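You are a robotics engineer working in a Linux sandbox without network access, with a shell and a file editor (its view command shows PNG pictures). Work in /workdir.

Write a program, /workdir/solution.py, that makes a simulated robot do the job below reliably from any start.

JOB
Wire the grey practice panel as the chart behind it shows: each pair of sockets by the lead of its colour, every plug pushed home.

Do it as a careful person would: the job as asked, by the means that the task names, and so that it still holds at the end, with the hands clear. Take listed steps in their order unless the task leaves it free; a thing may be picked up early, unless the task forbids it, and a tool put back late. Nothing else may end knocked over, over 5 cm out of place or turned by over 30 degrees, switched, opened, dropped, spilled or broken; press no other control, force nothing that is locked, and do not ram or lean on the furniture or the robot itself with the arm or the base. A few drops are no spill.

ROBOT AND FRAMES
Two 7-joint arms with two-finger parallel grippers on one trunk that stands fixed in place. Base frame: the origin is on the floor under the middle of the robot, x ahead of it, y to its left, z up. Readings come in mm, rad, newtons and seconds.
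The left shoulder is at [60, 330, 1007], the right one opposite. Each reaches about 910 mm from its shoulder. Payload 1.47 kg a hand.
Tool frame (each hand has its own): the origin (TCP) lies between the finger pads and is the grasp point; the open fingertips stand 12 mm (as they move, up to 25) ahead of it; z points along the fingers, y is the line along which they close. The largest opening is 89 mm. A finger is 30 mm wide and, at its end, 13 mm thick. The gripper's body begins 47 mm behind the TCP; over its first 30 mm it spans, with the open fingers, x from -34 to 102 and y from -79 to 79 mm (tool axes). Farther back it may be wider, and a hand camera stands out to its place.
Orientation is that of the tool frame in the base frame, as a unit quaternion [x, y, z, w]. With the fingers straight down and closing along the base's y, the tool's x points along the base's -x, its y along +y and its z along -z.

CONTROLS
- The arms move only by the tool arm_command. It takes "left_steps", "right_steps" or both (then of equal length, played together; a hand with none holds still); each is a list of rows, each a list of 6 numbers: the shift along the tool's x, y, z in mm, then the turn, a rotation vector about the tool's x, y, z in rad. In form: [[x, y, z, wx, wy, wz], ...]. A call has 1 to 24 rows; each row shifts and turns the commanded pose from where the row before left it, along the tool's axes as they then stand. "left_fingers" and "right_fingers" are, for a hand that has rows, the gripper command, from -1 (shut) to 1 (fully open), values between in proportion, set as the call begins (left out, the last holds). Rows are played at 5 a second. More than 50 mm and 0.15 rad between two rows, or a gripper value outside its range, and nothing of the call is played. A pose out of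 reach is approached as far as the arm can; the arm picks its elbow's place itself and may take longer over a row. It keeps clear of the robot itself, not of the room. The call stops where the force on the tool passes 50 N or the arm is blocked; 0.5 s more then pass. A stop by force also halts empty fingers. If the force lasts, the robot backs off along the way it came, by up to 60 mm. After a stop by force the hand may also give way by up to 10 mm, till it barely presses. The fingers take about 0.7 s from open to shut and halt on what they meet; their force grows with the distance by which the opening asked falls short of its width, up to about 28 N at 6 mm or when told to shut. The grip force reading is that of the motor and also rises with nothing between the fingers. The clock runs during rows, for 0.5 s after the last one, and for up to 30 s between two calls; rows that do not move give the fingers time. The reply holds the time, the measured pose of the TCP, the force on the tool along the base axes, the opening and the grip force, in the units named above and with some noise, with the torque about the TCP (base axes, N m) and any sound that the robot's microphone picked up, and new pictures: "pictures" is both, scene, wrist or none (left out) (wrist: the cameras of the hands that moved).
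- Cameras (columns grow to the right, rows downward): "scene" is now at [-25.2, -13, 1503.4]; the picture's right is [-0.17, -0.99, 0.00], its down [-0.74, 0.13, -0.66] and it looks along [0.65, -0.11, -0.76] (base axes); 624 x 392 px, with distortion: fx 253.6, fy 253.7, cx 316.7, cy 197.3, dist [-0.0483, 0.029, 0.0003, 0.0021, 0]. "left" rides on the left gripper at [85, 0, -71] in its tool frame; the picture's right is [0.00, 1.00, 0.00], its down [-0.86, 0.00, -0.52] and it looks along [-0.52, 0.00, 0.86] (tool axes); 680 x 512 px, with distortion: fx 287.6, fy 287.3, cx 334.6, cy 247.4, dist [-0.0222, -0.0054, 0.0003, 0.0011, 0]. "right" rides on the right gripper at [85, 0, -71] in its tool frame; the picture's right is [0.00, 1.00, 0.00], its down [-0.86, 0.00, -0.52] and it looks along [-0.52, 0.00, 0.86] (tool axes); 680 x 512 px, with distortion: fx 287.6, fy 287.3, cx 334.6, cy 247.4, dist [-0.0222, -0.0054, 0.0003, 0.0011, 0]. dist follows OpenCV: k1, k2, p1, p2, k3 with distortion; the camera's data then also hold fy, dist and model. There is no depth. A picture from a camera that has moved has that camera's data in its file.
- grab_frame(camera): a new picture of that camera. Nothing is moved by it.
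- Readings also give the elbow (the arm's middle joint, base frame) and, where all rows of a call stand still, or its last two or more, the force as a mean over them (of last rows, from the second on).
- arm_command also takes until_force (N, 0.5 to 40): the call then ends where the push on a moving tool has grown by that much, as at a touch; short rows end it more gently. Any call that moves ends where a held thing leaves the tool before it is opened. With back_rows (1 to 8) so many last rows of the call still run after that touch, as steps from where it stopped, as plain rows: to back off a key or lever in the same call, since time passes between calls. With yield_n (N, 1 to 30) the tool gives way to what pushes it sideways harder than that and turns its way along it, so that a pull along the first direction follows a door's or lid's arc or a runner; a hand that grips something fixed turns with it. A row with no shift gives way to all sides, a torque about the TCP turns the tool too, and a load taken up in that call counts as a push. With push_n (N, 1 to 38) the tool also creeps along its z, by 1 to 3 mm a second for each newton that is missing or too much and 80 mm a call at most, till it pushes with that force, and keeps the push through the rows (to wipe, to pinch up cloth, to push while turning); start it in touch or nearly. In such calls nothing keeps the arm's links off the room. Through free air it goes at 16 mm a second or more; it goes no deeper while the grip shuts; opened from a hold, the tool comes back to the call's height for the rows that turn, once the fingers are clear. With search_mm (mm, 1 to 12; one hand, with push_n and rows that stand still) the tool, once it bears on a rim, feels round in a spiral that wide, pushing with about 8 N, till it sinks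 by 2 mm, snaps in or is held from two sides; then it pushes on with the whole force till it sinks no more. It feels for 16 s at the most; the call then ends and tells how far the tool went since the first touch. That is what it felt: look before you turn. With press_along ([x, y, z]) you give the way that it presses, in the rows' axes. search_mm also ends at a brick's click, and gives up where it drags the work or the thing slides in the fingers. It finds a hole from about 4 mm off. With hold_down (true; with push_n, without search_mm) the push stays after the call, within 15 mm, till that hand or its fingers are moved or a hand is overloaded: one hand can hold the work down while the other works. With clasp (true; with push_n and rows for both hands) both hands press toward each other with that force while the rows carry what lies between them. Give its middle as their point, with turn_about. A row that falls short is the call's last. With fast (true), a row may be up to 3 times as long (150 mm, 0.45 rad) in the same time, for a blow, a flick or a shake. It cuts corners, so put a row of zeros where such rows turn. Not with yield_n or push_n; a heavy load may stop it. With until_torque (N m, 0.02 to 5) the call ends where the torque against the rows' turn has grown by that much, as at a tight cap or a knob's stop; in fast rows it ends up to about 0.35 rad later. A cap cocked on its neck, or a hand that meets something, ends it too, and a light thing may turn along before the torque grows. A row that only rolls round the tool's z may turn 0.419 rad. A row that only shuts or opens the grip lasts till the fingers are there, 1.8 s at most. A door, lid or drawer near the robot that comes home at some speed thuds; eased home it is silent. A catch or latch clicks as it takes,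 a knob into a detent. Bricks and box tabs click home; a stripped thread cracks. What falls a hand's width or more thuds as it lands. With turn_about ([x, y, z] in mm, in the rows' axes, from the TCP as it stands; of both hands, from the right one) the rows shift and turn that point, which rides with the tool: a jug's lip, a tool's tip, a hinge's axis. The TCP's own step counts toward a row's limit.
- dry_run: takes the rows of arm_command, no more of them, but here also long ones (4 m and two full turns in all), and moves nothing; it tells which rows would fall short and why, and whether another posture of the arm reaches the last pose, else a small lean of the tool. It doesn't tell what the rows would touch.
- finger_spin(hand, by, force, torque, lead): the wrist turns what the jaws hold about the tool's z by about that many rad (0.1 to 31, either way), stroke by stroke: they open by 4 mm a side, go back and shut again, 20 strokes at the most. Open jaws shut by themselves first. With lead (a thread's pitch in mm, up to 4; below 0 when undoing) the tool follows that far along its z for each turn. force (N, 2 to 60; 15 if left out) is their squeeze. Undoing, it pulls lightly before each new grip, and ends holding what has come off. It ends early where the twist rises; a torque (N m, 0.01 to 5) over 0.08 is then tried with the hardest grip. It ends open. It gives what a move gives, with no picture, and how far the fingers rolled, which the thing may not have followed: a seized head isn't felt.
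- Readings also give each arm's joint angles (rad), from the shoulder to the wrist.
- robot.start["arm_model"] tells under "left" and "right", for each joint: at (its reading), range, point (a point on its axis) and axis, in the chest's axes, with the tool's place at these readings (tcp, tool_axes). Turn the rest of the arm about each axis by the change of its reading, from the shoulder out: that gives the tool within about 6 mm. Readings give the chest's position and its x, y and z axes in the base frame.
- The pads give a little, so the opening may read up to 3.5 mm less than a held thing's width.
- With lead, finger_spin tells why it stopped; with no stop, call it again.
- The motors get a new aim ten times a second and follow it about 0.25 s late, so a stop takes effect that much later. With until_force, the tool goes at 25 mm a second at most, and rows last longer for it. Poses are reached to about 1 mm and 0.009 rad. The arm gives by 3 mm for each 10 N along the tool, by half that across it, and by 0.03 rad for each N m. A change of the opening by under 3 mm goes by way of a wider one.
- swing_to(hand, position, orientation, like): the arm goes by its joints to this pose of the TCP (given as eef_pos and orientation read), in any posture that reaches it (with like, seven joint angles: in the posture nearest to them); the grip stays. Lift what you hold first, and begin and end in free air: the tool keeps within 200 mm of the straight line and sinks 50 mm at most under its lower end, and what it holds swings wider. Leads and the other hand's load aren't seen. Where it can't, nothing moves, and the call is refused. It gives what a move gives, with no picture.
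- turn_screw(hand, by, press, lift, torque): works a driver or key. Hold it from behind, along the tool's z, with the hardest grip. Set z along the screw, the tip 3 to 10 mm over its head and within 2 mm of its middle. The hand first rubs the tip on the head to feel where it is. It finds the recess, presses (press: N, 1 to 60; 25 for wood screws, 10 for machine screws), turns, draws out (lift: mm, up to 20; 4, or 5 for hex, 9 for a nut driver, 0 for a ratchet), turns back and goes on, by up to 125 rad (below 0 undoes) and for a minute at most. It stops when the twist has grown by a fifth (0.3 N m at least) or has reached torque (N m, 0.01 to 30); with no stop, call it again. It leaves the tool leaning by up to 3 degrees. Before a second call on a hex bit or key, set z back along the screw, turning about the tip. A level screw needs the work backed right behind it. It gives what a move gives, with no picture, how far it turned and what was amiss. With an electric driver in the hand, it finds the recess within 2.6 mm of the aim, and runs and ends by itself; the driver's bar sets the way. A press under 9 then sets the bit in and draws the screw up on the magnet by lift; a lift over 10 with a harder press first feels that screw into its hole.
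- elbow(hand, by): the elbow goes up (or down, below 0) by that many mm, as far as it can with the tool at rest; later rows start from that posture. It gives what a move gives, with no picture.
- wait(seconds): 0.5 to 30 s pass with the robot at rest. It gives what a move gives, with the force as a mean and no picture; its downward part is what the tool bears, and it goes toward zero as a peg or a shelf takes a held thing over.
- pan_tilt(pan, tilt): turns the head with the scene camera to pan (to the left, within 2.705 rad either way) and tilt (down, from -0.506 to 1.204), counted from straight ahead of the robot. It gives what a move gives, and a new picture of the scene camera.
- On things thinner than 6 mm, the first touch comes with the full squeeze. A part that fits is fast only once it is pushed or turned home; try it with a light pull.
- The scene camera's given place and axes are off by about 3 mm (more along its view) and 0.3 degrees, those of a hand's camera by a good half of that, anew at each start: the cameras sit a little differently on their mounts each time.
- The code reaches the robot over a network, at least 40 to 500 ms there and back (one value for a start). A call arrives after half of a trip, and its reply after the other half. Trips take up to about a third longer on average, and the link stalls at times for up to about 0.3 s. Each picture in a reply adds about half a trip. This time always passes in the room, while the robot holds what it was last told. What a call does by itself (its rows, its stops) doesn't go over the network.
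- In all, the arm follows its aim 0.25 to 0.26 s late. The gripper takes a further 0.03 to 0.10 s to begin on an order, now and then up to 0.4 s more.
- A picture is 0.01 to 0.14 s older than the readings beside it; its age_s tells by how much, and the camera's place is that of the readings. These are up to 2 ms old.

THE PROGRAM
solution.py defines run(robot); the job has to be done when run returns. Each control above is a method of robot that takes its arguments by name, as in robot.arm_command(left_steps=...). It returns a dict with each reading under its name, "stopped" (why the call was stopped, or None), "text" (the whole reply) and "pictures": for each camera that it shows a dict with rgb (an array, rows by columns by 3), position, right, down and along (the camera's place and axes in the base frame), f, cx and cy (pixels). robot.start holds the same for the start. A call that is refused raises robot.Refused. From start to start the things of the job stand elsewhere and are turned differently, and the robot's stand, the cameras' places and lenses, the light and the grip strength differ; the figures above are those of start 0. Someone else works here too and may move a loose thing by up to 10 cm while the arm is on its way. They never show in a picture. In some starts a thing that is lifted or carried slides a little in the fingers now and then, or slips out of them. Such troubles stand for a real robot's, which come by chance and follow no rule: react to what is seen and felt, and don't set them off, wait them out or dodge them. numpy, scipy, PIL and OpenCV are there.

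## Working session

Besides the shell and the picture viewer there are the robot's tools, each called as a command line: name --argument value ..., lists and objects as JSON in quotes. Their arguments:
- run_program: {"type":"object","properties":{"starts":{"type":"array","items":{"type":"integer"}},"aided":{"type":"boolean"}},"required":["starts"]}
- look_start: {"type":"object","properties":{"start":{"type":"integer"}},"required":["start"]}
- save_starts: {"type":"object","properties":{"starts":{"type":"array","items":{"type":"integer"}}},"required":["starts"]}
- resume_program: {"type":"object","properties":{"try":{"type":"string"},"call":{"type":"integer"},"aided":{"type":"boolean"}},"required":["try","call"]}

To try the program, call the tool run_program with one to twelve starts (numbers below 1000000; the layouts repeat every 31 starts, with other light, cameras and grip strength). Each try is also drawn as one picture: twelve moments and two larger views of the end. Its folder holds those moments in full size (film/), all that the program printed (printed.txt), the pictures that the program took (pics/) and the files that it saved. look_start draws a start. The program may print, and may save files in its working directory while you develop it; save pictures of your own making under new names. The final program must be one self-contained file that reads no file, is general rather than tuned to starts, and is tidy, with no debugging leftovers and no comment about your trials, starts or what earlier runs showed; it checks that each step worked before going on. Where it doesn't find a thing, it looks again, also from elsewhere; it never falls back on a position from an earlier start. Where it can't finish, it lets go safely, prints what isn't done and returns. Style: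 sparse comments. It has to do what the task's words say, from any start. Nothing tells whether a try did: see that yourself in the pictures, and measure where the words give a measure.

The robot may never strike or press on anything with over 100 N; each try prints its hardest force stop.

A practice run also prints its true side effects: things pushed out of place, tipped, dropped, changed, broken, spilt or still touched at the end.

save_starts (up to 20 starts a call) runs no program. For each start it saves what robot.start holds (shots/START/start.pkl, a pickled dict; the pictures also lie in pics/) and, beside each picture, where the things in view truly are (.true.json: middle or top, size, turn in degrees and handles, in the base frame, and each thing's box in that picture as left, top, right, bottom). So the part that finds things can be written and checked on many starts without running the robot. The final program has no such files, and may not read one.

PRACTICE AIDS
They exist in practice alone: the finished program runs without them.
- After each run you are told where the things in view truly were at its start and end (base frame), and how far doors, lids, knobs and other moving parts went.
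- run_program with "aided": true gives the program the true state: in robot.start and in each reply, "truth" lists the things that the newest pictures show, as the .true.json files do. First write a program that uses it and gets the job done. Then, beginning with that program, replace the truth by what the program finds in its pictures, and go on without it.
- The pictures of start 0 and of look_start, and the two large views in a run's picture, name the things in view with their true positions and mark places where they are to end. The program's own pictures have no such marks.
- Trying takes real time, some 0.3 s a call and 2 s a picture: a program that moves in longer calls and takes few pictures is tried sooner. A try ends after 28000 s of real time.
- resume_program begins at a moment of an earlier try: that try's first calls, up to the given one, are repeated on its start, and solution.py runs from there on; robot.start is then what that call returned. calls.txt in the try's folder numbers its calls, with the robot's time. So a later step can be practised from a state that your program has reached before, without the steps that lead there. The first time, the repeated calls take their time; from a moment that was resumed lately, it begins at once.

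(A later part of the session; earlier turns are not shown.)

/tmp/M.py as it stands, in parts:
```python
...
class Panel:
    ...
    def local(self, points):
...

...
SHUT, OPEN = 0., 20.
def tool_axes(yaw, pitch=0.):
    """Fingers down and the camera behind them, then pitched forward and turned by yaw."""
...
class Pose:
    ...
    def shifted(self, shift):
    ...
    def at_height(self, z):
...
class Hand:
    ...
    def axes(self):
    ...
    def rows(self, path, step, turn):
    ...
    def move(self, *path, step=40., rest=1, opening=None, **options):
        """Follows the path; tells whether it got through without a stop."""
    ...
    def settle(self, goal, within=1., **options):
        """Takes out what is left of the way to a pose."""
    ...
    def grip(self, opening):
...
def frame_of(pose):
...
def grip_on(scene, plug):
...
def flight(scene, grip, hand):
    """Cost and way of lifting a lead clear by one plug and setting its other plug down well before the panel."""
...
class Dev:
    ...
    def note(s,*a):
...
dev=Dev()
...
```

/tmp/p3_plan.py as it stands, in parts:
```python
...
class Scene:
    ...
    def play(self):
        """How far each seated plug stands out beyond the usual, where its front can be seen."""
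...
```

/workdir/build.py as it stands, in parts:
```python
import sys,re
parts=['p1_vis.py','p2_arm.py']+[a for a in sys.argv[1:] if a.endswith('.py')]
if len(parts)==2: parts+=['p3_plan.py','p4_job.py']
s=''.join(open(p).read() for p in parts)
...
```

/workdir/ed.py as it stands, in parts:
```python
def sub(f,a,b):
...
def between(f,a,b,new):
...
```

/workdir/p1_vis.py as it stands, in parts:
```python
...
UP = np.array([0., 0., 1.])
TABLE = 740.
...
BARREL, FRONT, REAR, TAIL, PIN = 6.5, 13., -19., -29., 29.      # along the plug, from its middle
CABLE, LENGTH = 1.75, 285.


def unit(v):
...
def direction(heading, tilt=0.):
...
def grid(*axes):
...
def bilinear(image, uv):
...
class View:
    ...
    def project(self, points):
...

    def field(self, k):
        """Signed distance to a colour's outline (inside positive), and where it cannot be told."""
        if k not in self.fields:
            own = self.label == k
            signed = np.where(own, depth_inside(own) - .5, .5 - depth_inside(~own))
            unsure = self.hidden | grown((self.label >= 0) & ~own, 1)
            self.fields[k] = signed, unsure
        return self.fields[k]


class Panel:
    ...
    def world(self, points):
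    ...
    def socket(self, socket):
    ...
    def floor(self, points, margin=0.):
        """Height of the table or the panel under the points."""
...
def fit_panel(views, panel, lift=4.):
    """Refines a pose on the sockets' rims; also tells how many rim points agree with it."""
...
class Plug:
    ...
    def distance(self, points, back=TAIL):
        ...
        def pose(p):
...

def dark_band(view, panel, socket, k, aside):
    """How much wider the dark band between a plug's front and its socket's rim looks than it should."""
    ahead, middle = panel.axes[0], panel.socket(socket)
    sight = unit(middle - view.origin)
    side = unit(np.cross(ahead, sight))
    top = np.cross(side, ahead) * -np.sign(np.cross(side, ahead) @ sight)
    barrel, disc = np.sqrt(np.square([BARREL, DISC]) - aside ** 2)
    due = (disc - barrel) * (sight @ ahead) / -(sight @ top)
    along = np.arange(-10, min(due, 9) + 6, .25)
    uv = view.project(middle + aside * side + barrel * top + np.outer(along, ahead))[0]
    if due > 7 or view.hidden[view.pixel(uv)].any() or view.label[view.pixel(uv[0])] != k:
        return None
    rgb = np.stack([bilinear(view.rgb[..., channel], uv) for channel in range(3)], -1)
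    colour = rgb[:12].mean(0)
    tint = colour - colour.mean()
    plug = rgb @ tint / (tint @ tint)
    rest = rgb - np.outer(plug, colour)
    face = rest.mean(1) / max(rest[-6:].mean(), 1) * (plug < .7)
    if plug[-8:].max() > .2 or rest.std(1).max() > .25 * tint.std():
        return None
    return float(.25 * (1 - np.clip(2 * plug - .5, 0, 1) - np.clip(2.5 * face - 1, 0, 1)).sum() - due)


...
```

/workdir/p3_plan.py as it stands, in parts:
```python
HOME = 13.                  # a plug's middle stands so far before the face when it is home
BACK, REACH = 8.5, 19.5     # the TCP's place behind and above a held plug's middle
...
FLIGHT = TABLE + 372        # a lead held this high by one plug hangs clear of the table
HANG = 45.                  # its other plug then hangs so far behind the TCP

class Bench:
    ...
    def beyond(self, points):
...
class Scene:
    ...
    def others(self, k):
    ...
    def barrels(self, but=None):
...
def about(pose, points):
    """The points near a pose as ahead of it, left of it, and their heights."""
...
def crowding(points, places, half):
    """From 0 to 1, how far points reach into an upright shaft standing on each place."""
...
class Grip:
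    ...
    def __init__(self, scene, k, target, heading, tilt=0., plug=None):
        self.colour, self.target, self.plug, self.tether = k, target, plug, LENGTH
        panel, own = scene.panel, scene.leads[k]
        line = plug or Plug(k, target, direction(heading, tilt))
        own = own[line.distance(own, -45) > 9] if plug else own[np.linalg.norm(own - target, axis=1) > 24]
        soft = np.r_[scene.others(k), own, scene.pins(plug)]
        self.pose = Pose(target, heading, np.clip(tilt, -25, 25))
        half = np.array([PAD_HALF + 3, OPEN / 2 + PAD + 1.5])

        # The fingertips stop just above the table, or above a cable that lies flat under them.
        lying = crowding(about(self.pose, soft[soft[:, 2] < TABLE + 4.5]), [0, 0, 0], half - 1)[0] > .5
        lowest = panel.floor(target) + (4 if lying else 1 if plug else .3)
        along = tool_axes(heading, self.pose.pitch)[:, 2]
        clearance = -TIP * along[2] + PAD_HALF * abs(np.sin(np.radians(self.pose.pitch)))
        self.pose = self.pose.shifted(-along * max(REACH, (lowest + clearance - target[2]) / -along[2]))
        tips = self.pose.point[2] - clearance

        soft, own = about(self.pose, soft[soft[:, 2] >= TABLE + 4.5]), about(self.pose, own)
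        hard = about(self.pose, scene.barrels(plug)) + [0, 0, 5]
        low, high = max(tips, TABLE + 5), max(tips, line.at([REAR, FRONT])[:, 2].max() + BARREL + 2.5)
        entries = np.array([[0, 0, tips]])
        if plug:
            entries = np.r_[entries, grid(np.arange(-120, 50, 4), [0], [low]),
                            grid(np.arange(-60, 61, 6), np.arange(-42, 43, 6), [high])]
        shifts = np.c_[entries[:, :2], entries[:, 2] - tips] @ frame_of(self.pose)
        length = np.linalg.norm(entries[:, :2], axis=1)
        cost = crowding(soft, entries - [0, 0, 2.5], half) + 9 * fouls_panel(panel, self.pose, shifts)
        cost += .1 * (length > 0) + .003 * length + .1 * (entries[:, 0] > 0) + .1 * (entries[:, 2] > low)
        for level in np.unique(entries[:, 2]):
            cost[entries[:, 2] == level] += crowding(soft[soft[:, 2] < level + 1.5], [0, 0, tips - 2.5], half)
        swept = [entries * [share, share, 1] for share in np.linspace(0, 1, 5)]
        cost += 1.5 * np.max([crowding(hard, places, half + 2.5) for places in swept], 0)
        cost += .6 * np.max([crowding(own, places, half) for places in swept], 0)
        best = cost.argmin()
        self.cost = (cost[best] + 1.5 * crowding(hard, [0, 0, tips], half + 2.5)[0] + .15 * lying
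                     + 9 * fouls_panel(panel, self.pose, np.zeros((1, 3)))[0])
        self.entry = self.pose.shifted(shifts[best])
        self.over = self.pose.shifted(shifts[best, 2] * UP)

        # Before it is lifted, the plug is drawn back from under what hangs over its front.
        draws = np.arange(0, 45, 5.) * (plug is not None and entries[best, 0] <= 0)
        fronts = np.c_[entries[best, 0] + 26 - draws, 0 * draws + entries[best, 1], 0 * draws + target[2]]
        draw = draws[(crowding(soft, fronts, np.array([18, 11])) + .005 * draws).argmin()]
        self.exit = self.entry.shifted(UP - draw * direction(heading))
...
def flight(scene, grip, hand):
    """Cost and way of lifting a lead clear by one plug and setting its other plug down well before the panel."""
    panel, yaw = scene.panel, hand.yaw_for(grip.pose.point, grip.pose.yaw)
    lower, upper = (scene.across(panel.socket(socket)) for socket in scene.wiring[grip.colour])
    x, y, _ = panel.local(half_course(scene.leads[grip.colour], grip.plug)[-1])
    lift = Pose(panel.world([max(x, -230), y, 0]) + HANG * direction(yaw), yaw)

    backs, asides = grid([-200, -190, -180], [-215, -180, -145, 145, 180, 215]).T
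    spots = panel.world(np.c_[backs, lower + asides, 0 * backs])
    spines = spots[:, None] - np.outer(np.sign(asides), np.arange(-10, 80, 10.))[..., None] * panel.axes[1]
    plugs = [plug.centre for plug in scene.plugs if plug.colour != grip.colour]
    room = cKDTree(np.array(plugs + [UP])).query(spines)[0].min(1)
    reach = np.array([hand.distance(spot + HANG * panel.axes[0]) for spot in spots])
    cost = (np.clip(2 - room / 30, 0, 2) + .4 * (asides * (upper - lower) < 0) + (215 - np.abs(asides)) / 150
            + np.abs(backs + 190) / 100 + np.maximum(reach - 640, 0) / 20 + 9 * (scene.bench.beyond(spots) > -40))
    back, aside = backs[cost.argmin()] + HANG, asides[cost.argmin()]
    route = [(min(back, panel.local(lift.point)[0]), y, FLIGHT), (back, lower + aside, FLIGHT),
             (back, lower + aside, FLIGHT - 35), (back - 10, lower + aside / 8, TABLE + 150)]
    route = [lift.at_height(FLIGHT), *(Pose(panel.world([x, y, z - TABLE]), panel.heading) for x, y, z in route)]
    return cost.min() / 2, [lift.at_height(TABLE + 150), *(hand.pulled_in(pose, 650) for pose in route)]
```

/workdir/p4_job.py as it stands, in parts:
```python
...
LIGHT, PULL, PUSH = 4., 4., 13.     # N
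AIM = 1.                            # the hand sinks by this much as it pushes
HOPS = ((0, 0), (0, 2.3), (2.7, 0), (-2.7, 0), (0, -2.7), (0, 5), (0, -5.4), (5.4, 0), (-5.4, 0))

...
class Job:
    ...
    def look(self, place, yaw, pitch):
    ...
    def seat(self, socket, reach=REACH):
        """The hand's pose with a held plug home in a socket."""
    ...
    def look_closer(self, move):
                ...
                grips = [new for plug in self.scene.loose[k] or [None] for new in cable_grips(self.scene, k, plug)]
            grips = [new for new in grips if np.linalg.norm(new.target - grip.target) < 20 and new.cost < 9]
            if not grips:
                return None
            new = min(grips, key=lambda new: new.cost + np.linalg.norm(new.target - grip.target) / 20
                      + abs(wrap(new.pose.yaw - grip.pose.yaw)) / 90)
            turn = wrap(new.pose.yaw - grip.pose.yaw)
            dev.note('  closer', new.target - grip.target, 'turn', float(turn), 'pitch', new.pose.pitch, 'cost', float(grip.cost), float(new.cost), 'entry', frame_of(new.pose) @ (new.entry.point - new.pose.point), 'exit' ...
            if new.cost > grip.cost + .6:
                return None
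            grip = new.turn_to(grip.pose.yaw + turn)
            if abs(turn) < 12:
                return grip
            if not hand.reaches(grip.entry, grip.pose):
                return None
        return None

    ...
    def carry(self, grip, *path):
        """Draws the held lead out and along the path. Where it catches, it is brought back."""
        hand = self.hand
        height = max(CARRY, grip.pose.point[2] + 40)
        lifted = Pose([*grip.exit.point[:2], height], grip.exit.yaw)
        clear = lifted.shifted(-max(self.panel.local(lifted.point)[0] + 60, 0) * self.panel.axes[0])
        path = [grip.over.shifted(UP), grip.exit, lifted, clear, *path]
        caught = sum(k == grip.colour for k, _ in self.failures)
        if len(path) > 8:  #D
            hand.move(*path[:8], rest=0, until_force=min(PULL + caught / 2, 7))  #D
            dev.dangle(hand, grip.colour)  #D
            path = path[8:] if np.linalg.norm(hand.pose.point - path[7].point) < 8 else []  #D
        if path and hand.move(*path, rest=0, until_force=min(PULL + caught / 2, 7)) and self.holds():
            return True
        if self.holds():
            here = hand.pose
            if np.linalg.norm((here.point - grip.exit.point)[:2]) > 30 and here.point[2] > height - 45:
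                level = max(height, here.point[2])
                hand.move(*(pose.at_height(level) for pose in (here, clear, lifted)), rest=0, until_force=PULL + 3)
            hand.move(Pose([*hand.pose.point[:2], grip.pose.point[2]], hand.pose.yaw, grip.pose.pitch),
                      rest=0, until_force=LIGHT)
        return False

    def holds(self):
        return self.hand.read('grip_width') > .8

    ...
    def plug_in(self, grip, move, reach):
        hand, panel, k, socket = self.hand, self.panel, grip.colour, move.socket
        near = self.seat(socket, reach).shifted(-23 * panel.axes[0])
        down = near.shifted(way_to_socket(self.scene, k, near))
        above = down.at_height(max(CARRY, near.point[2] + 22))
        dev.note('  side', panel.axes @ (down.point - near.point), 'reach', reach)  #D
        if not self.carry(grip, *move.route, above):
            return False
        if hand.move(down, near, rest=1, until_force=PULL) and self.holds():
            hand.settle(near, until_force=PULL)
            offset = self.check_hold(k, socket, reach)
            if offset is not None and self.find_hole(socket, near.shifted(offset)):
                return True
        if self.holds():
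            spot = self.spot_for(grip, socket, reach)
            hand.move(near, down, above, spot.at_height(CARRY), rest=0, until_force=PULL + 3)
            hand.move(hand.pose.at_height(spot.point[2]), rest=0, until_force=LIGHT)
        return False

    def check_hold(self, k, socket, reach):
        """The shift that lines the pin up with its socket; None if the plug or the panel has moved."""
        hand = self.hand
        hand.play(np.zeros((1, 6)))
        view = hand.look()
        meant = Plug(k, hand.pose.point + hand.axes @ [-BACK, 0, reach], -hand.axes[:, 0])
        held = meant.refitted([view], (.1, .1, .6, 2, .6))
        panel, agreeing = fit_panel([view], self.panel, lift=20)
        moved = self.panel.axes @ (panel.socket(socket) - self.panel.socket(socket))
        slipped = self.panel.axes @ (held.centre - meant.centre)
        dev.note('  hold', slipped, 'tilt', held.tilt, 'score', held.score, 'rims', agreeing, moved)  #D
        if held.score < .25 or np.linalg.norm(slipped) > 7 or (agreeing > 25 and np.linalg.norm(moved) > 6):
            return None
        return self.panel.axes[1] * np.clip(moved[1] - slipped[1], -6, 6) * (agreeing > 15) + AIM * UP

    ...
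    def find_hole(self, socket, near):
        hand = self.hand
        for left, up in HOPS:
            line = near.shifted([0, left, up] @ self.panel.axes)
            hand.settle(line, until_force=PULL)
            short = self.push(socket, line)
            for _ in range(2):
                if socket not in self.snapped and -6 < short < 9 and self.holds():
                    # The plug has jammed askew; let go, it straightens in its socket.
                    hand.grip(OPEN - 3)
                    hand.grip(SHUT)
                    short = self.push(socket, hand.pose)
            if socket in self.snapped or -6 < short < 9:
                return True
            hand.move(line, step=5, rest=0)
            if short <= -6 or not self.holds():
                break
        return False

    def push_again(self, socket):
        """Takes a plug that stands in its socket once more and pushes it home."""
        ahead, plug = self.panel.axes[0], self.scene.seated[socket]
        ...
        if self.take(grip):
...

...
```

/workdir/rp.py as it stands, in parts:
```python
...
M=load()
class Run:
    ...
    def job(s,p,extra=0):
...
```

```bash
cd /workdir && python3 fl.py 014 4 15 29 9 18 6 0
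```

```text
--- start0
p18 MOVE yellow (1, 4) right direct plug 0.89 [-212.1 -106.6 6.5] yaw -77 []
p19 closer [-0. 0.2 0. ] turn -0.18 pitch 0.00 cost 0.73 0.72 entry [12. -0. 1.] exit [12. -0. 2.] z 769.00 0.85
p19 width 12.90
p20 hold [-6. 0.2 0.3] tilt 0.81 score 0.74 rims 117 [ 0.2 -1.2 0. ]
p20 mv r [ 698.1 -283.8 859.5] 0 err [-18.4 1.4 -0.1] 0.3 F [-1.6 -0.7 0.1] w 12.90 13.00 STOP r14
p20 push 4.39 [18.6 1.4 -0.1]
--- start0
p23 MOVE yellow (1, 4) right direct plug 0.46 [ 28.5 -131.7 78. ] yaw -25 []
p24 closer [-1.6 0.6 -0.9] turn 0.48 pitch 19.94 cost 0.32 0.73 entry [-24. -0. 0.] exit [-54. -0. 1.] z 835.62 0.87
p24 mv r [ 665.2 -279.7 835.6] -24 err [-21.5 10.1 1.1] -0.1 F [ 1.4 -0.7 3. ] w 20.00 uf4.0 STOP r3
--- start0
p27 MOVE yellow (1, 4) right direct plug 0.75 [ 23.4 -129. 84.4] yaw -25 []
p28 closer [ 1. -0.6 -1.2] turn -0.19 pitch 0.81 cost 0.00 0.00 entry [0. 0. 0.] exit [0. 0. 1.] z 842.65 0.82
p28 width 13.00
p29 hold [-2. 0.3 -0.1] tilt -1.34 score 0.74 rims 118 [ 0. -1.6 -0. ]
p29 mv r [ 701.8 -284.7 857.3] 1 err [-22.2 0.6 -4.3] -0.0 F [0.5 0.1 0.8] w 13.00 13.00 STOP r12
p29 push 8.16 [14.8 1. -4.3]
--- start0
p46 MOVE red (1, 2) right direct plug 0.76 [-209.4 -44.1 9.2] yaw -73 []
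p47 closer [-0.1 0.1 -0.2] turn 0.16 pitch -4.43 cost 0.58 0.15 entry [0. 0. 0.] exit [0. 0. 1.] z 770.08 0.84
p47 width 12.90
p48 hold [4. 0.2 0.9] tilt 1.75 score 0.71 rims 139 [ 0.5 -1.1 0. ]
p48 mv r [ 705.2 -154.2 858.8] 3 err [-30. -1.5 -1. ] 0.2 F [-2.2 0.4 -0.7] w 12.90 13.00 STOP r8
p48 push 16.03 [ 7. -0. -1.]
p48 mv r [ 486.2 -152.3 768.3] 0 err [ 0.8 -1.4 -0.3] 0.0 F [0.9 0.2 2.9] w 12.90 uf4.0 STOP r3
--- start0
p56 MOVE orange (0, 3) right direct plug 0.02 [-97.2 -64. 6.5] yaw 10 [(-185, -66), (-145, 148), (-154, -39)]
p57 closer [-0. -0.1 0. ] turn 0.03 pitch 0.00 cost 0.00 0.00 entry [0. 0. 0.] exit [-20. -0. 1.] z 766.00 0.94
p57 mv r [ 553.7 -225. 766. ] 10 err [-0.4 -0.1 -0.7] -0.0 F [-1.3 0.4 2.8] w 19.90 uf4.0 STOP r4
p57 width 12.80
p57 mv r [ 495. -14.7 1112. ] 3 err [ 57. -210.9 -346.6] 6.8 F [ 0.9 -1.1 0. ] w 12.80 uf4.0 STOP r1
--- start4
p23 MOVE red (0, 0) left direct plug 0.08 [-89.2 106.4 6.5] yaw 17 [(-186, 91), (-145, -83), (-155, 105)]
p24 closer [0.1 0.2 0. ] turn 0.01 pitch 0.00 cost 0.00 0.00 entry [0. 0. 0.] exit [0. 0. 1.] z 766.00 0.91
p24 mv l [520.8 107.1 766. ] 17 err [ 1.3 -0.6 8.1] 0.5 F [-0.2 -0.4 -0.9] w 20.00 uf4.0 STOP r3
--- start6
p13 MOVE yellow (0, 1) left direct plug 0.35 [-91.3 20. 6.5] yaw 24 [(-186, -21), (-144, -148), (-155, 39)]
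p14 closer [-0.2 0. 0. ] turn -0.39 pitch 0.00 cost 0.00 0.00 entry [0. 0. 0.] exit [0. 0. 1.] z 766.00 0.85
p14 width 13.10
p15 hold [2.8 0.1 0.6] tilt 3.28 score 0.53 rims 77 [ 0.4 0.1 -0. ]
p15 mv l [553.4 136.8 789.8] 3 err [-30.6 -3.1 -0.9] -0.1 F [-1.9 0.2 0.6] w 13.10 13.00 STOP r8
p15 push 16.70 [ 6.3 -1.6 -0.9]
p15 mv l [383. 98.2 766. ] 3 err [ 4.4 -0.9 -0.1] 0.1 F [-1. 1.7 3.2] w 13.10 uf4.0 STOP r3
--- start6
p65 MOVE green (1, 1) left direct plug 0.41 [-222.7 176.5 12.5] yaw 67 []
p66 closer [ 0.1 0.4 -0.3] turn 0.51 pitch -16.90 cost 0.15 0.85 entry [ 0. 0. 20.2] exit [ 0. 0. 21.2] z 772.28 0.74
--- start9
p57 MOVE blue (0, 4) right direct plug 0.08 [-108.1 13.9 6.5] yaw -15 [(-186, 21), (-144, 82), (-155, -105)]
p58 closer [0.4 0.2 0. ] turn -0.04 pitch 0.00 cost 0.00 0.11 entry [-4. -0. 4.] exit [-24. -0. 5.] z 766.00 0.83
p58 width 12.60
p58 mv r [ 429.3 -18.5 1112. ] 1 err [ 15.9 -62.5 -278.9] -16.4 F [ 0. 0.8 -0.1] w 12.60 uf4.0 STOP r5
p58 mv r [445.2 -81. 766. ] -15 err [ 0. -0.3 0.1] 0.0 F [-0.3 0.4 -0.7] w 12.60 uf4.0 STOP r2
--- start15
p13 MOVE yellow (0, 1) left direct plug 0.05 [-124.6 -24.4 6.5] yaw -26 [(-191, 43), (-145, -148), (-155, 39)]
p14 closer [-0.2 0. 0. ] turn -0.36 pitch 0.00 cost 0.00 0.00 entry [0. 0. 0.] exit [0. 0. 1.] z 766.00 0.83
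p14 mv l [493.5 15.5 766. ] -27 err [0.1 0.8 9.7] -0.1 F [0.8 0.1 0.5] w 19.90 uf4.0 STOP r2
--- start15
p17 MOVE yellow (0, 1) left direct plug 0.06 [-110.1 -3. 6.5] yaw -29 [(-192, 50), (-144, -149), (-155, 39)]
p18 closer [-0. -0. 0.] turn -0.16 pitch 0.00 cost 0.00 0.00 entry [0. 0. 0.] exit [0. 0. 1.] z 766.00 0.87
p18 mv l [506.3 38.2 766. ] -29 err [ 1.4 -0.8 8.1] 0.3 F [-0.2 0.6 -0.4] w 19.80 uf4.0 STOP r2
--- start15
p36 MOVE red (1, 2) right direct plug 0.93 [-209.7 -46.9 9.3] yaw -102 []
p37 closer [-0.3 0.1 0.5] turn -0.22 pitch 1.67 cost 0.54 1.25 entry [ 0. 0. 15.4] exit [ 0. 0. 16.4] z 769.43 0.78
--- start15
p40 MOVE red (1, 2) right direct plug 1.51 [-209.7 -46.3 10.5] yaw -102 []
p41 closer [ 0.1 0. -0. ] turn -0.13 pitch 0.76 cost 0.47 1.14 entry [-16. -0. 0.3] exit [-16. -0. 1.3] z 769.94 0.87
--- start18
p18 MOVE red (1, 2) left shift plug 2.08 [-219.9 -56.5 19.1] yaw -66 []
p19 closer [ 0. -0.1 0.1] turn -0.49 pitch -25.00 cost 0.53 0.87 entry [24. -0. 0.] exit [24. -0. 1.] z 776.87 0.79
p19 width 12.80
p19 mv l [472.1 67.3 858. ] -2 err [-64.5 -60.9 -79.8] -64.4 F [-0.5 -0.6 0.9] w 12.80 uf4.0 STOP r2
p19 mv l [407.6 6.4 776.9] -67 err [0. 0. 1.3] 0.0 F [ 0. 0.1 -0.1] w 12.80 uf4.0 STOP r1
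--- start18
p32 MOVE yellow (1, 4) right direct plug 0.44 [-224.6 -113. 6.7] yaw -101 []
p33 closer [-1. 0.5 2.5] turn 0.93 pitch 0.64 cost 0.15 1.25 entry [ 0. 0. 14.5] exit [ 0. 0. 15.5] z 769.17 0.71
--- start29
p13 MOVE red (0, 0) left direct plug 0.02 [-113.9 55. 6.5] yaw 12 [(-185, 51), (-144, -83), (-154, 105)]
p14 closer [-0. 0. 0.] turn 0.06 pitch 0.00 cost 0.00 0.00 entry [0. 0. 0.] exit [0. 0. 1.] z 766.00 0.91
p14 mv l [503.5 38.2 766. ] 12 err [-0.3 0.3 10.9] -0.4 F [ 0.3 1.5 -1.2] w 20.00 uf4.0 STOP r2
--- start29
p17 MOVE red (0, 0) left direct plug 0.03 [-122.9 30.5 6.5] yaw 16 [(-186, 32), (-145, -82), (-155, 105)]
p18 closer [-0.1 0.2 0. ] turn 0.02 pitch 0.00 cost 0.00 0.00 entry [0. 0. 0.] exit [0. 0. 1.] z 766.00 0.90
p18 mv l [495.1 13. 766. ] 16 err [-0.8 -0.7 10.9] -0.1 F [-0.5 -0.2 2.5] w 19.80 uf4.0 STOP r2
--- start29
p21 MOVE red (0, 0) left direct plug 0.73 [-122.7 30.3 6.5] yaw 16 [(-186, 35), (-145, -83), (-154, 105)]
p22 closer [-0.1 0.1 0. ] turn 0.00 pitch 0.00 cost 0.00 0.00 entry [0. 0. 0.] exit [0. 0. 1.] z 766.00 0.93
p22 mv l [495.1 13. 766. ] 16 err [-0.7 0.1 11.3] 0.2 F [ 1. -0.4 0. ] w 19.60 uf4.0 STOP r2
--- start29
p25 MOVE red (0, 0) left direct plug 0.72 [-115.5 55.8 6.5] yaw 9 [(-185, 49), (-144, -82), (-154, 105)]
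p26 closer [0. 0.1 0. ] turn -0.18 pitch 0.00 cost 0.00 0.15 entry [0. 0. 0.] exit [0. 0. 1.] z 766.00 0.91
p26 mv l [502.4 38.4 766. ] 9 err [-0.1 0.5 10.6] -0.2 F [0.1 0.6 1.2] w 20.00 uf4.0 STOP r2
--- start29
p52 MOVE yellow (1, 4) right direct plug 0.20 [-208.9 -87.3 6.5] yaw -102 []
p53 closer [-0. 0.2 0. ] turn -0.30 pitch 0.00 cost 0.00 0.00 entry [0. 0. 0.] exit [-20. 0. 1.] z 766.00 0.82
p53 mv r [ 411.8 -107.5 766. ] -102 err [-0.6 0. 1.8] 0.0 F [ 0.1 -0.2 3.5] w 19.70 uf4.0 STOP r4
p53 width 12.70
p53 mv r [ 642.1 -147.8 879.3] 1 err [-230.1 40.1 -111.6] -103.2 F [-0.8 -0.9 4.3] w 12.70 uf4.0 STOP r2
p53 mv r [ 412. -107.7 766. ] -102 err [ 0. -0.2 1.7] 0.0 F [ 0.2 -0.1 1. ] w 12.70 uf4.0 STOP r1
--- start29
p56 MOVE yellow (1, 4) right direct plug 0.91 [-208.3 -88.6 6.5] yaw -106 []
p57 closer [0.1 0.2 0. ] turn 0.17 pitch 0.00 cost 0.00 0.00 entry [0. 0. 0.] exit [-25. -0. 1.] z 766.00 0.88
p57 mv r [ 411.7 -108.3 766. ] -106 err [1.1 0.3 2.3] 0.2 F [-1.1 -0.5 4.2] w 20.30 uf4.0 STOP r4
p57 width 12.90
p57 mv r [ 641.2 -148. 879.9] 1 err [-228.8 40.2 -111.5] -106.9 F [ 0.6 -0.4 2.9] w 12.90 uf4.5 STOP r2
p57 mv r [ 412.4 -107.8 766. ] -106 err [-0.1 0.1 2.2] -0.0 F [ 1.2 -1.2 1.7] w 12.90 uf4.0 STOP r1
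```

View /workdir/v/a.png

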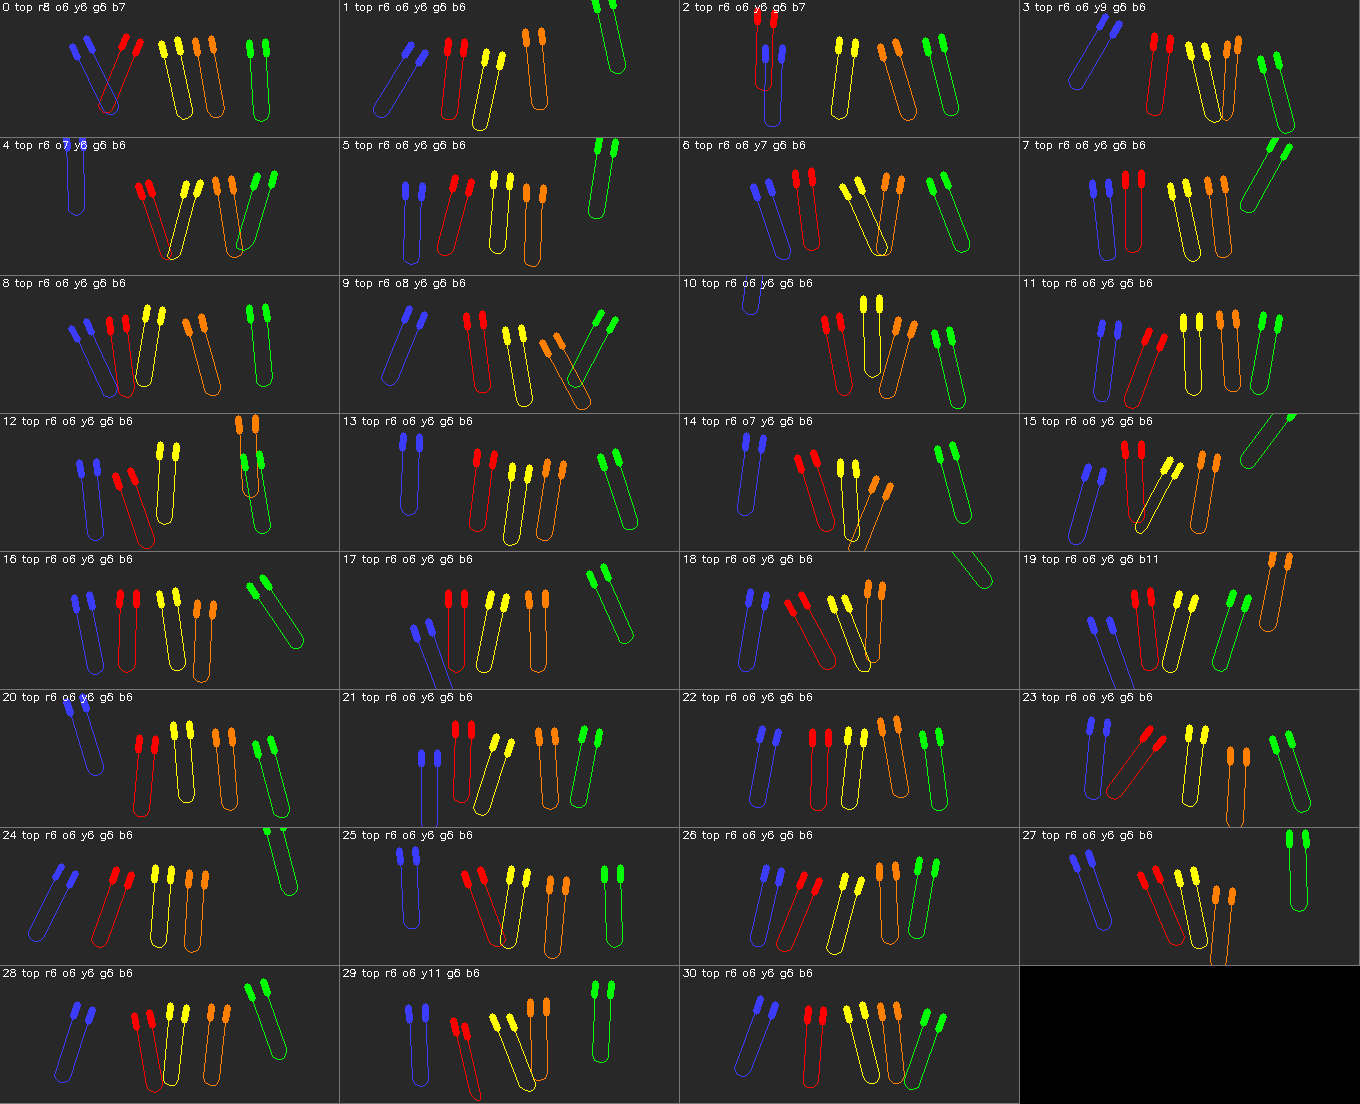

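```bash
cd /workdir && mkdir -p old014 && cp p?_*.py old014/ && cat ed.py && python3 - <<'EOF'
from ed import *
# vision: held plug
sub('p1_vis.py','''def dark_band(view, panel, socket, k, aside):''','''def held_plug(view, centre, axes):
    """How far a plug between the fingers has slipped ahead and aside, and how far its pin has risen."""
    along, across = np.arange(-46, 36, .25), np.arange(-10, 10.1, .25)
    rgb = view.colours(centre + grid(-along, across, [0]).reshape(len(along), -1, 3) @ axes.T)
    core = np.ix_(np.abs(along + 8) < 8, np.abs(across) < 4)
    colour = rgb[core].mean((0, 1))
    strength = rgb @ unit(colour - colour.mean()) / (rgb.mean(-1) + 6)
    inside = np.clip(4 * strength / max(np.median(strength[core]), .3) - 1.5, 0, 1)
    widths = .25 * inside.sum(1)
    barrel = np.median(widths[core[0]])
    if not 10 < barrel < 17:
        return None
    front = along[(widths < 6) & (along > -8)].min(initial=99)
    rear = along[(widths < barrel - 3) & (along < -8)].max(initial=-99)
    nose = inside[np.abs(along - front + 8) < 4].sum(0)

    # The camera looks at it from behind, so a plug that points up looks longer.
    longer = front - rear - (SEEN_FRONT - SEEN_REAR)
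    if not -5.5 < rear - SEEN_REAR < 8 or abs(longer) > 7:
        return None
    return rear - SEEN_REAR, nose @ across / nose.sum(), 1.5 * (longer - np.clip(longer, -.4, .4))


def dark_band(view, panel, socket, k, aside):''')
sub('p1_vis.py','''CABLE, LENGTH = 1.75, 285.
''','''SEEN_FRONT, SEEN_REAR = 19.6, -20.6                             # where a held barrel's outline ends
CABLE, LENGTH = 1.75, 285.
''')
sub('p1_vis.py','''    def field(self, k):''','''    def colours(self, points):
        uv = self.project(points)[0]
        return np.stack([bilinear(self.rgb[..., channel], uv) for channel in range(3)], -1)

    def field(self, k):''')
sub('p1_vis.py','''    uv = view.project(middle + aside * side + barrel * top + np.outer(along, ahead))[0]
    if due''','''    line = middle + aside * side + barrel * top + np.outer(along, ahead)
    uv = view.project(line)[0]
    if due''')
sub('p1_vis.py','''    rgb = np.stack([bilinear(view.rgb[..., channel], uv) for channel in range(3)], -1)
    colour = rgb[:12]''','''    rgb = view.colours(line)
    colour = rgb[:12]''')

# grip
between('p3_plan.py','''        # The fingertips stop just above the table''','''        along = tool_axes(heading''','''        # Beside a close neighbour, the near finger keeps close to the plug.
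        beside = about(self.pose, scene.barrels(plug))
        beside = beside[(np.abs(beside[:, 0]) < half[0]) & (np.abs(beside[:, 2] - target[2]) < 12), 1]
        left, right = (np.min(side * beside, where=side * beside > 0, initial=28) for side in (1, -1))
        self.pose = self.pose.shifted(np.clip(left - right, -2.8, 2.8) * direction(heading + 90))

        # The fingertips stop just above the table, or above a cable that passes under them.
        level = max(TABLE + 4.5, target[2] - 2)
        lying = crowding(about(self.pose, soft[soft[:, 2] < level]), [0, 0, target[2] - 14], half - 1)[0] > .5
        lowest = max(panel.floor(target) + 4, target[2] - 3.5) if lying else panel.floor(target) + (1 if plug else .3)
''')
sub('p3_plan.py','''soft[soft[:, 2] >= TABLE + 4.5]), about''','''soft[soft[:, 2] >= level]), about''')
sub('p3_plan.py','''half + 2.5) for places in swept], 0)
        cost += .6''','''half + [2.5, 5]) for places in swept], 0)
        cost += .6''')
sub('p3_plan.py','''        self.cost = (cost[best] + 1.5 * crowding(hard, [0, 0, tips], half + 2.5)[0] + .15 * lying
''','''        self.cost = (cost[best] + 1.5 * crowding(hard, [0, 0, tips], half + 2.5)[0] + (.15 if plug else 1) * lying
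''')
sub('p3_plan.py','HANG = 45. ','HANG = 58. ')
between('p3_plan.py','''    backs, asides = grid([-200''','''    route = [(min(back''','''    backs, asides = grid([-195, -185], [*range(-195, -120, 10), *range(125, 200, 10)]).T
    spots = panel.world(np.c_[backs, lower + asides, 0 * backs])
    outward = np.outer(np.sign(asides), panel.axes[1])

    def room(points, along):
        spines = spots[:, None] + along[:, None] * outward[:, None]
        return cKDTree(np.r_[points, [UP]][:, :2]).query(spines[..., :2])[0]

    plugs = np.reshape([plug.centre for plug in scene.plugs if plug.colour != grip.colour], (-1, 3))
    reach = np.array([hand.distance(spot) for spot in spots + 30 * outward + HANG * panel.axes[0]])
    cost = (np.clip(2 - room(plugs, np.arange(-50, 41, 10.)).min(1) / 30, 0, 2)
            + 1.5 * np.clip(1 - room(scene.others(grip.colour), np.arange(REAR, FRONT + 1, 8)) / 15, 0, 1).mean(1)
            + .3 * (asides * (upper - lower) < 0) + np.abs(np.abs(asides) - 185) / 250 + (-185 - backs) / 100
            + np.maximum(reach - 640, 0) / 20 + 9 * (scene.bench.beyond(spots + 30 * outward) > -40))
    best = cost.argmin()
    back, aside = backs[best] + HANG, asides[best] + 30 * np.sign(asides[best])
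''')
sub('p3_plan.py','return cost.min() / 2, [lift','return cost[best] / 3, [lift')

# job
sub('p4_job.py','HOPS = ((0, 0), (0, 2.3), (2.7, 0), (-2.7, 0), (0, -2.7), (0, 5), (0, -5.4), (5.4, 0), (-5.4, 0))','HOPS = ((0, 0), (0, -2.3), (0, 2.3), (2.5, 0), (-2.5, 0), (0, -5))')
sub('p4_job.py','if new.cost > grip.cost + .6:','if new.cost > max(grip.cost + .6, 1.3):')
between('p4_job.py','''        path = [grip.over.shifted(UP), grip.exit''','''        if self.holds():
            here''','''        force = min(PULL + sum(k == grip.colour for k, _ in self.failures) / 2, 7)
        hand.move(hand.pose.shifted(2.5 * UP), rest=0)
        start = [pose.at_height(max(pose.point[2], hand.pose.point[2])) for pose in (grip.over, grip.exit)]
        if all(self.pull(pose, force) or self.pull(pose, force) for pose in [*start, lifted, clear, *path]):
            return True
''')
sub('p4_job.py','''    def holds(self):
''','''    def pull(self, pose, force):
        hand = self.hand
        there = np.linalg.norm(pose.point - hand.pose.point) < 2.5 and abs(pose.yaw - hand.pose.yaw) < 5
        return self.holds() and (there or hand.move(pose, rest=0, until_force=force)) and self.holds()

    def holds(self):
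''')
sub('p4_job.py','''            offset = self.check_hold(k, socket, reach)
            if offset is not None and self.find_hole(socket, near.shifted(offset)):
''','''            if self.find_hole(socket, reach):
''')
between('p4_job.py','''    def check_hold(self''','''    def push_again(self''','''    def line_up(self, socket, reach):
        """The hand's pose with the held plug home; None if the plug sits badly or the panel has moved."""
        hand, panel = self.hand, self.panel
        hand.play(np.zeros((1, 6)))
        view = hand.look()
        hold = held_plug(view, hand.pose.point + hand.axes @ [-BACK, 0, reach], hand.axes)
        seen, agreeing = fit_panel([view], panel, lift=20)
        moved = (seen.socket(socket) - panel.socket(socket)) * [1, 1, 0] * (agreeing > 15)
        dev.note('  hold', hold and np.array(hold), 'rims', agreeing, panel.axes @ moved)  #D
        if hold is None or np.linalg.norm(moved) > (6 if agreeing > 25 else 9):
            return None
        slip, aside, rise = hold
        pitch = np.clip(-rise, -6, 6) * (abs(rise) > 3)
        pin = tool_axes(panel.heading, pitch) @ [-BACK - slip - PIN, aside * (agreeing > 15), reach - rise]
        return Pose(panel.socket(socket) + moved + [PIN - HOME, 0, AIM] @ panel.axes - pin, panel.heading, pitch)

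    def short_of(self, home):
        return float((home.point - self.hand.pose.point) @ self.panel.axes[0])

    def push(self, socket, line, home):
        """Pushes along a line into a socket; tells whether the plug was heard to snap home."""
        hand, ahead = self.hand, self.panel.axes[0]
        goal = line.shifted(ahead * ((home.point - line.point) @ ahead + 14))
        reply = hand.play(hand.rows([goal], 2, 6.5), until_force=PUSH)
        dev.moved(hand, goal, reply, PUSH)  #D
        dev.note('  push', self.short_of(home), self.panel.axes @ (hand.pose.point - line.point))  #D
        if 'snap' in reply['text'] and self.short_of(home) < 8:
            self.snapped.add(socket)
        return socket in self.snapped

    def find_hole(self, socket, reach):
        """Tries the pin at its socket's middle, then round it; tells whether it went in."""
        hand = self.hand
        for left, up in HOPS:
            home = self.line_up(socket, reach)
            if home is None:
                break
            line = start = home.shifted([-23, left, up] @ self.panel.axes)
            hand.settle(line, until_force=PULL)
            for regrips in range(3):
                if self.push(socket, line, home):
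                    return True
                if self.short_of(home) > 12 or not (home := self.line_up(socket, reach)) or self.short_of(home) > 7:
                    break
                if regrips == 2:
                    return True

                # The plug has jammed askew; let go, it straightens in its socket.
                hand.grip(OPEN - 3)
                hand.grip(SHUT)
                line = hand.pose
            hand.move(start, step=5, rest=0)
        return False

''')
sub('p4_job.py','self.push(socket, hand.pose)\n        self.pushed','self.push(socket, hand.pose, self.seat(socket))\n        self.pushed')
EOF
python3 build.py && cat > hv5.py <<'EOF'
from hv import *
np.set_printoptions(precision=1,suppress=True,linewidth=200)
E=[]
for h in H:
    v=view(h); R=h['R']; c=h['tcp']+R@[-8.5,0,h['reach']]
    q=(R.T@(np.array(h['t']['centre'])-c))*[-1,1,-1]; rise=q[2]+29*np.sin(np.radians(h['t']['tilt']-90))
    o=M.held_plug(v,c,R)
    if o is None: print('None',h['run'],h['p'],q,h['t']['tilt']); continue
    E.append([o[0]-q[0],o[1]-q[1],o[2]-rise])
    if abs(E[-1][2])>1.8: print(h['run'],h['p'],q,h['t']['tilt'],np.array(o),round(rise,1))
print(np.mean(E,0),np.std(E,0))
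EOF
python3 hv5.py; python3 --version
```

```text
def sub(f,a,b):
    s=open(f).read(); assert s.count(a)==1,(f,a,s.count(a)); open(f,'w').write(s.replace(a,b))
def between(f,a,b,new):
    s=open(f).read(); assert s.count(a)==1,(f,a,s.count(a)); i=s.index(a); j=s.index(b,i); open(f,'w').write(s[:i]+new+s[j:])
1559 lines
012_start6 25 [ 0.6  0.  -0.1] 91 [-2.1  1.   2.8] 0.4
None 014_start0 20 [-11.5  -0.3   4.7] 99
014_start0 29 [ 1.2  0.4 -3.2] 107 [-3.6  0.5  2.1] 5.3
014_start12 30 [ 1.9  0.4 -0.7] 110 [-2.6  0.8  5.8] 9.2
None 014_start25 30 [-9.8 -0.3 -4.3] 116
014_start3 20 [ 0.9 -0.1  0.9] 93 [1.1 2.  0. ] 2.5
None 014_start3 30 [-10.5   0.4  -6.3] 115
014_start6 25 [ 1.1 -0.3 -1.3] 121 [-2.6 -0.5  5.1] 13.7
014_start6 49 [ 0.3 -0.   1.3] 93 [ 0.9 -0.1  0.6] 2.8
[-0.3  0.4 -0.3] [1.  0.7 0.8]
Python 3.13.15
```

```bash
cd /workdir && grep -h '  hold' runs/014_*/notes.txt | python3 -c "
import sys,numpy as np
A=np.array([[int(l.split('rims')[1].split()[0]),*map(float,l.split('[')[-1].split(']')[0].split())] for l in sys.stdin])
for lo,hi in ((0,15),(16,25),(26,50),(51,999)):
    B=A[(A[:,0]>=lo)&(A[:,0]<=hi)]; print(lo,hi,len(B),B.mean(0).round(1),B.std(0).round(1),np.abs(B).max(0,initial=0))
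"; cat > t18.py <<'EOF'
from rp import *
np.set_printoptions(precision=1,suppress=True,linewidth=200)
for a in sys.argv[1:]:
    s,p,c=a.split(':'); r=Run(s.replace('_','_start')); j=r.job(int(p),1); k=[x[0] for x in M.COLOURS].index(c)
    for pl in j.scene.loose[k]:
        g=M.grip_on(j.scene,pl); F=M.frame_of(g.pose)
        print(a,j.panel.local(pl.centre),'t%.0f cost %.2f'%(pl.tilt,g.cost),'pose',F@(g.pose.point-g.target),'entry',F@(g.entry.point-g.pose.point),'exit',F@(g.exit.point-g.pose.point))
        if len(j.scene.loose[k])==2:
            for h in j.hands:
                co,route=M.flight(j.scene,g,h); print('     ',h.side,'%.2f'%co,j.panel.local(route[3].point)-[0,j.scene.across(j.panel.socket(j.wiring[k][0])),0])
EOF
python3 t18.py 014_4:23:r 014_15:13:y 014_29:13:r 014_15:36:r 014_18:32:y 014_0:18:y 014_3:28:r 014_25:28:y 014_6:65:g 014_29:52:y
```

```text
0 15 17 [ 9.4  0.1 -0.2  0. ] [3.3 0.7 1.  0. ] [15.   1.3  1.8  0. ]
16 25 17 [20.   0.6 -0.2  0. ] [3.1 0.6 0.7 0. ] [25.   1.6  1.6  0. ]
26 50 31 [39.1  0.4 -0.   0. ] [8.2 0.6 0.6 0. ] [50.   1.7  1.5  0. ]
51 999 67 [94.7  0.4 -0.1 -0. ] [40.8  0.5  0.8  0. ] [1.88e+02 1.80e+00 1.90e+00 1.00e-01]
014_4:23:r [-80.8 108.4   5.6] t0 cost 0.00 pose [-0.  -2.8 19.5] entry [0. 0. 0.] exit [0. 0. 1.]
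      left 0.05 [-127. -175.  372.]
      right 0.05 [-127. -175.  372.]
014_4:23:r [-84.8 132.1   5.7] t-0 cost 0.00 pose [-0.   2.8 19.5] entry [0. 0. 0.] exit [0. 0. 1.]
      left 0.05 [-127. -175.  372.]
      right 0.05 [-127. -175.  372.]
014_15:13:y [-103.9   -7.9    6.5] t0 cost 0.00 pose [ 0.   2.8 19.5] entry [0. 0. 0.] exit [0. 0. 1.]
      left 0.03 [-127. -225.  372.]
      right 0.03 [-127. -225.  372.]
014_15:13:y [-117.5  -28.7    6.7] t1 cost 0.00 pose [-0.  -2.8 19.5] entry [0. 0. 0.] exit [0. 0. 1.]
      left 0.03 [-127. -225.  372.]
      right 0.03 [-127. -225.  372.]
014_29:13:r [-115.4   32.3    5.5] t-1 cost 0.00 pose [-0.  -2.8 19.5] entry [0. 0. 0.] exit [0. 0. 1.]
      left 0.04 [-127. -185.  372.]
      right 0.04 [-127. -185.  372.]
014_29:13:r [-105.6   56.7    5.6] t-0 cost 0.00 pose [-0.   2.8 19.5] entry [0. 0. 0.] exit [0. 0. 1.]
      left 0.04 [-127. -185.  372.]
      right 0.04 [-127. -185.  372.]
014_15:36:r [-212.5  -54.9   10. ] t2 cost 0.15 pose [-0.6 -0.  21.9] entry [0. 0. 0.] exit [0. 0. 1.]
014_18:32:y [-226.8 -121.     9.4] t1 cost 0.15 pose [-0.2  0.  21.7] entry [0. 0. 0.] exit [0. 0. 1.]
014_0:18:y [-210.4 -114.7    8.1] t-3 cost 0.72 pose [ 0.   0.  22.5] entry [12. -0.  1.] exit [12. -0.  2.]
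014_3:28:r [-217.2  -24.5   10.3] t-19 cost 0.15 pose [ 8.5  0.  25. ] entry [0. 0. 0.] exit [0. 0. 1.]
014_25:28:y [-220.5 -122.7    9.6] t-18 cost 0.15 pose [ 8.2  0.  24.9] entry [0. 0. 0.] exit [0. 0. 1.]
014_6:65:g [-219.   184.2    9.7] t-17 cost 0.15 pose [ 7.5 -0.  24.8] entry [0. 0. 0.] exit [0. 0. 1.]
014_29:52:y [-210.9  -95.4    6.7] t0 cost 0.00 pose [ 0.   0.  19.5] entry [0. 0. 0.] exit [-20.   0.   1.]
```

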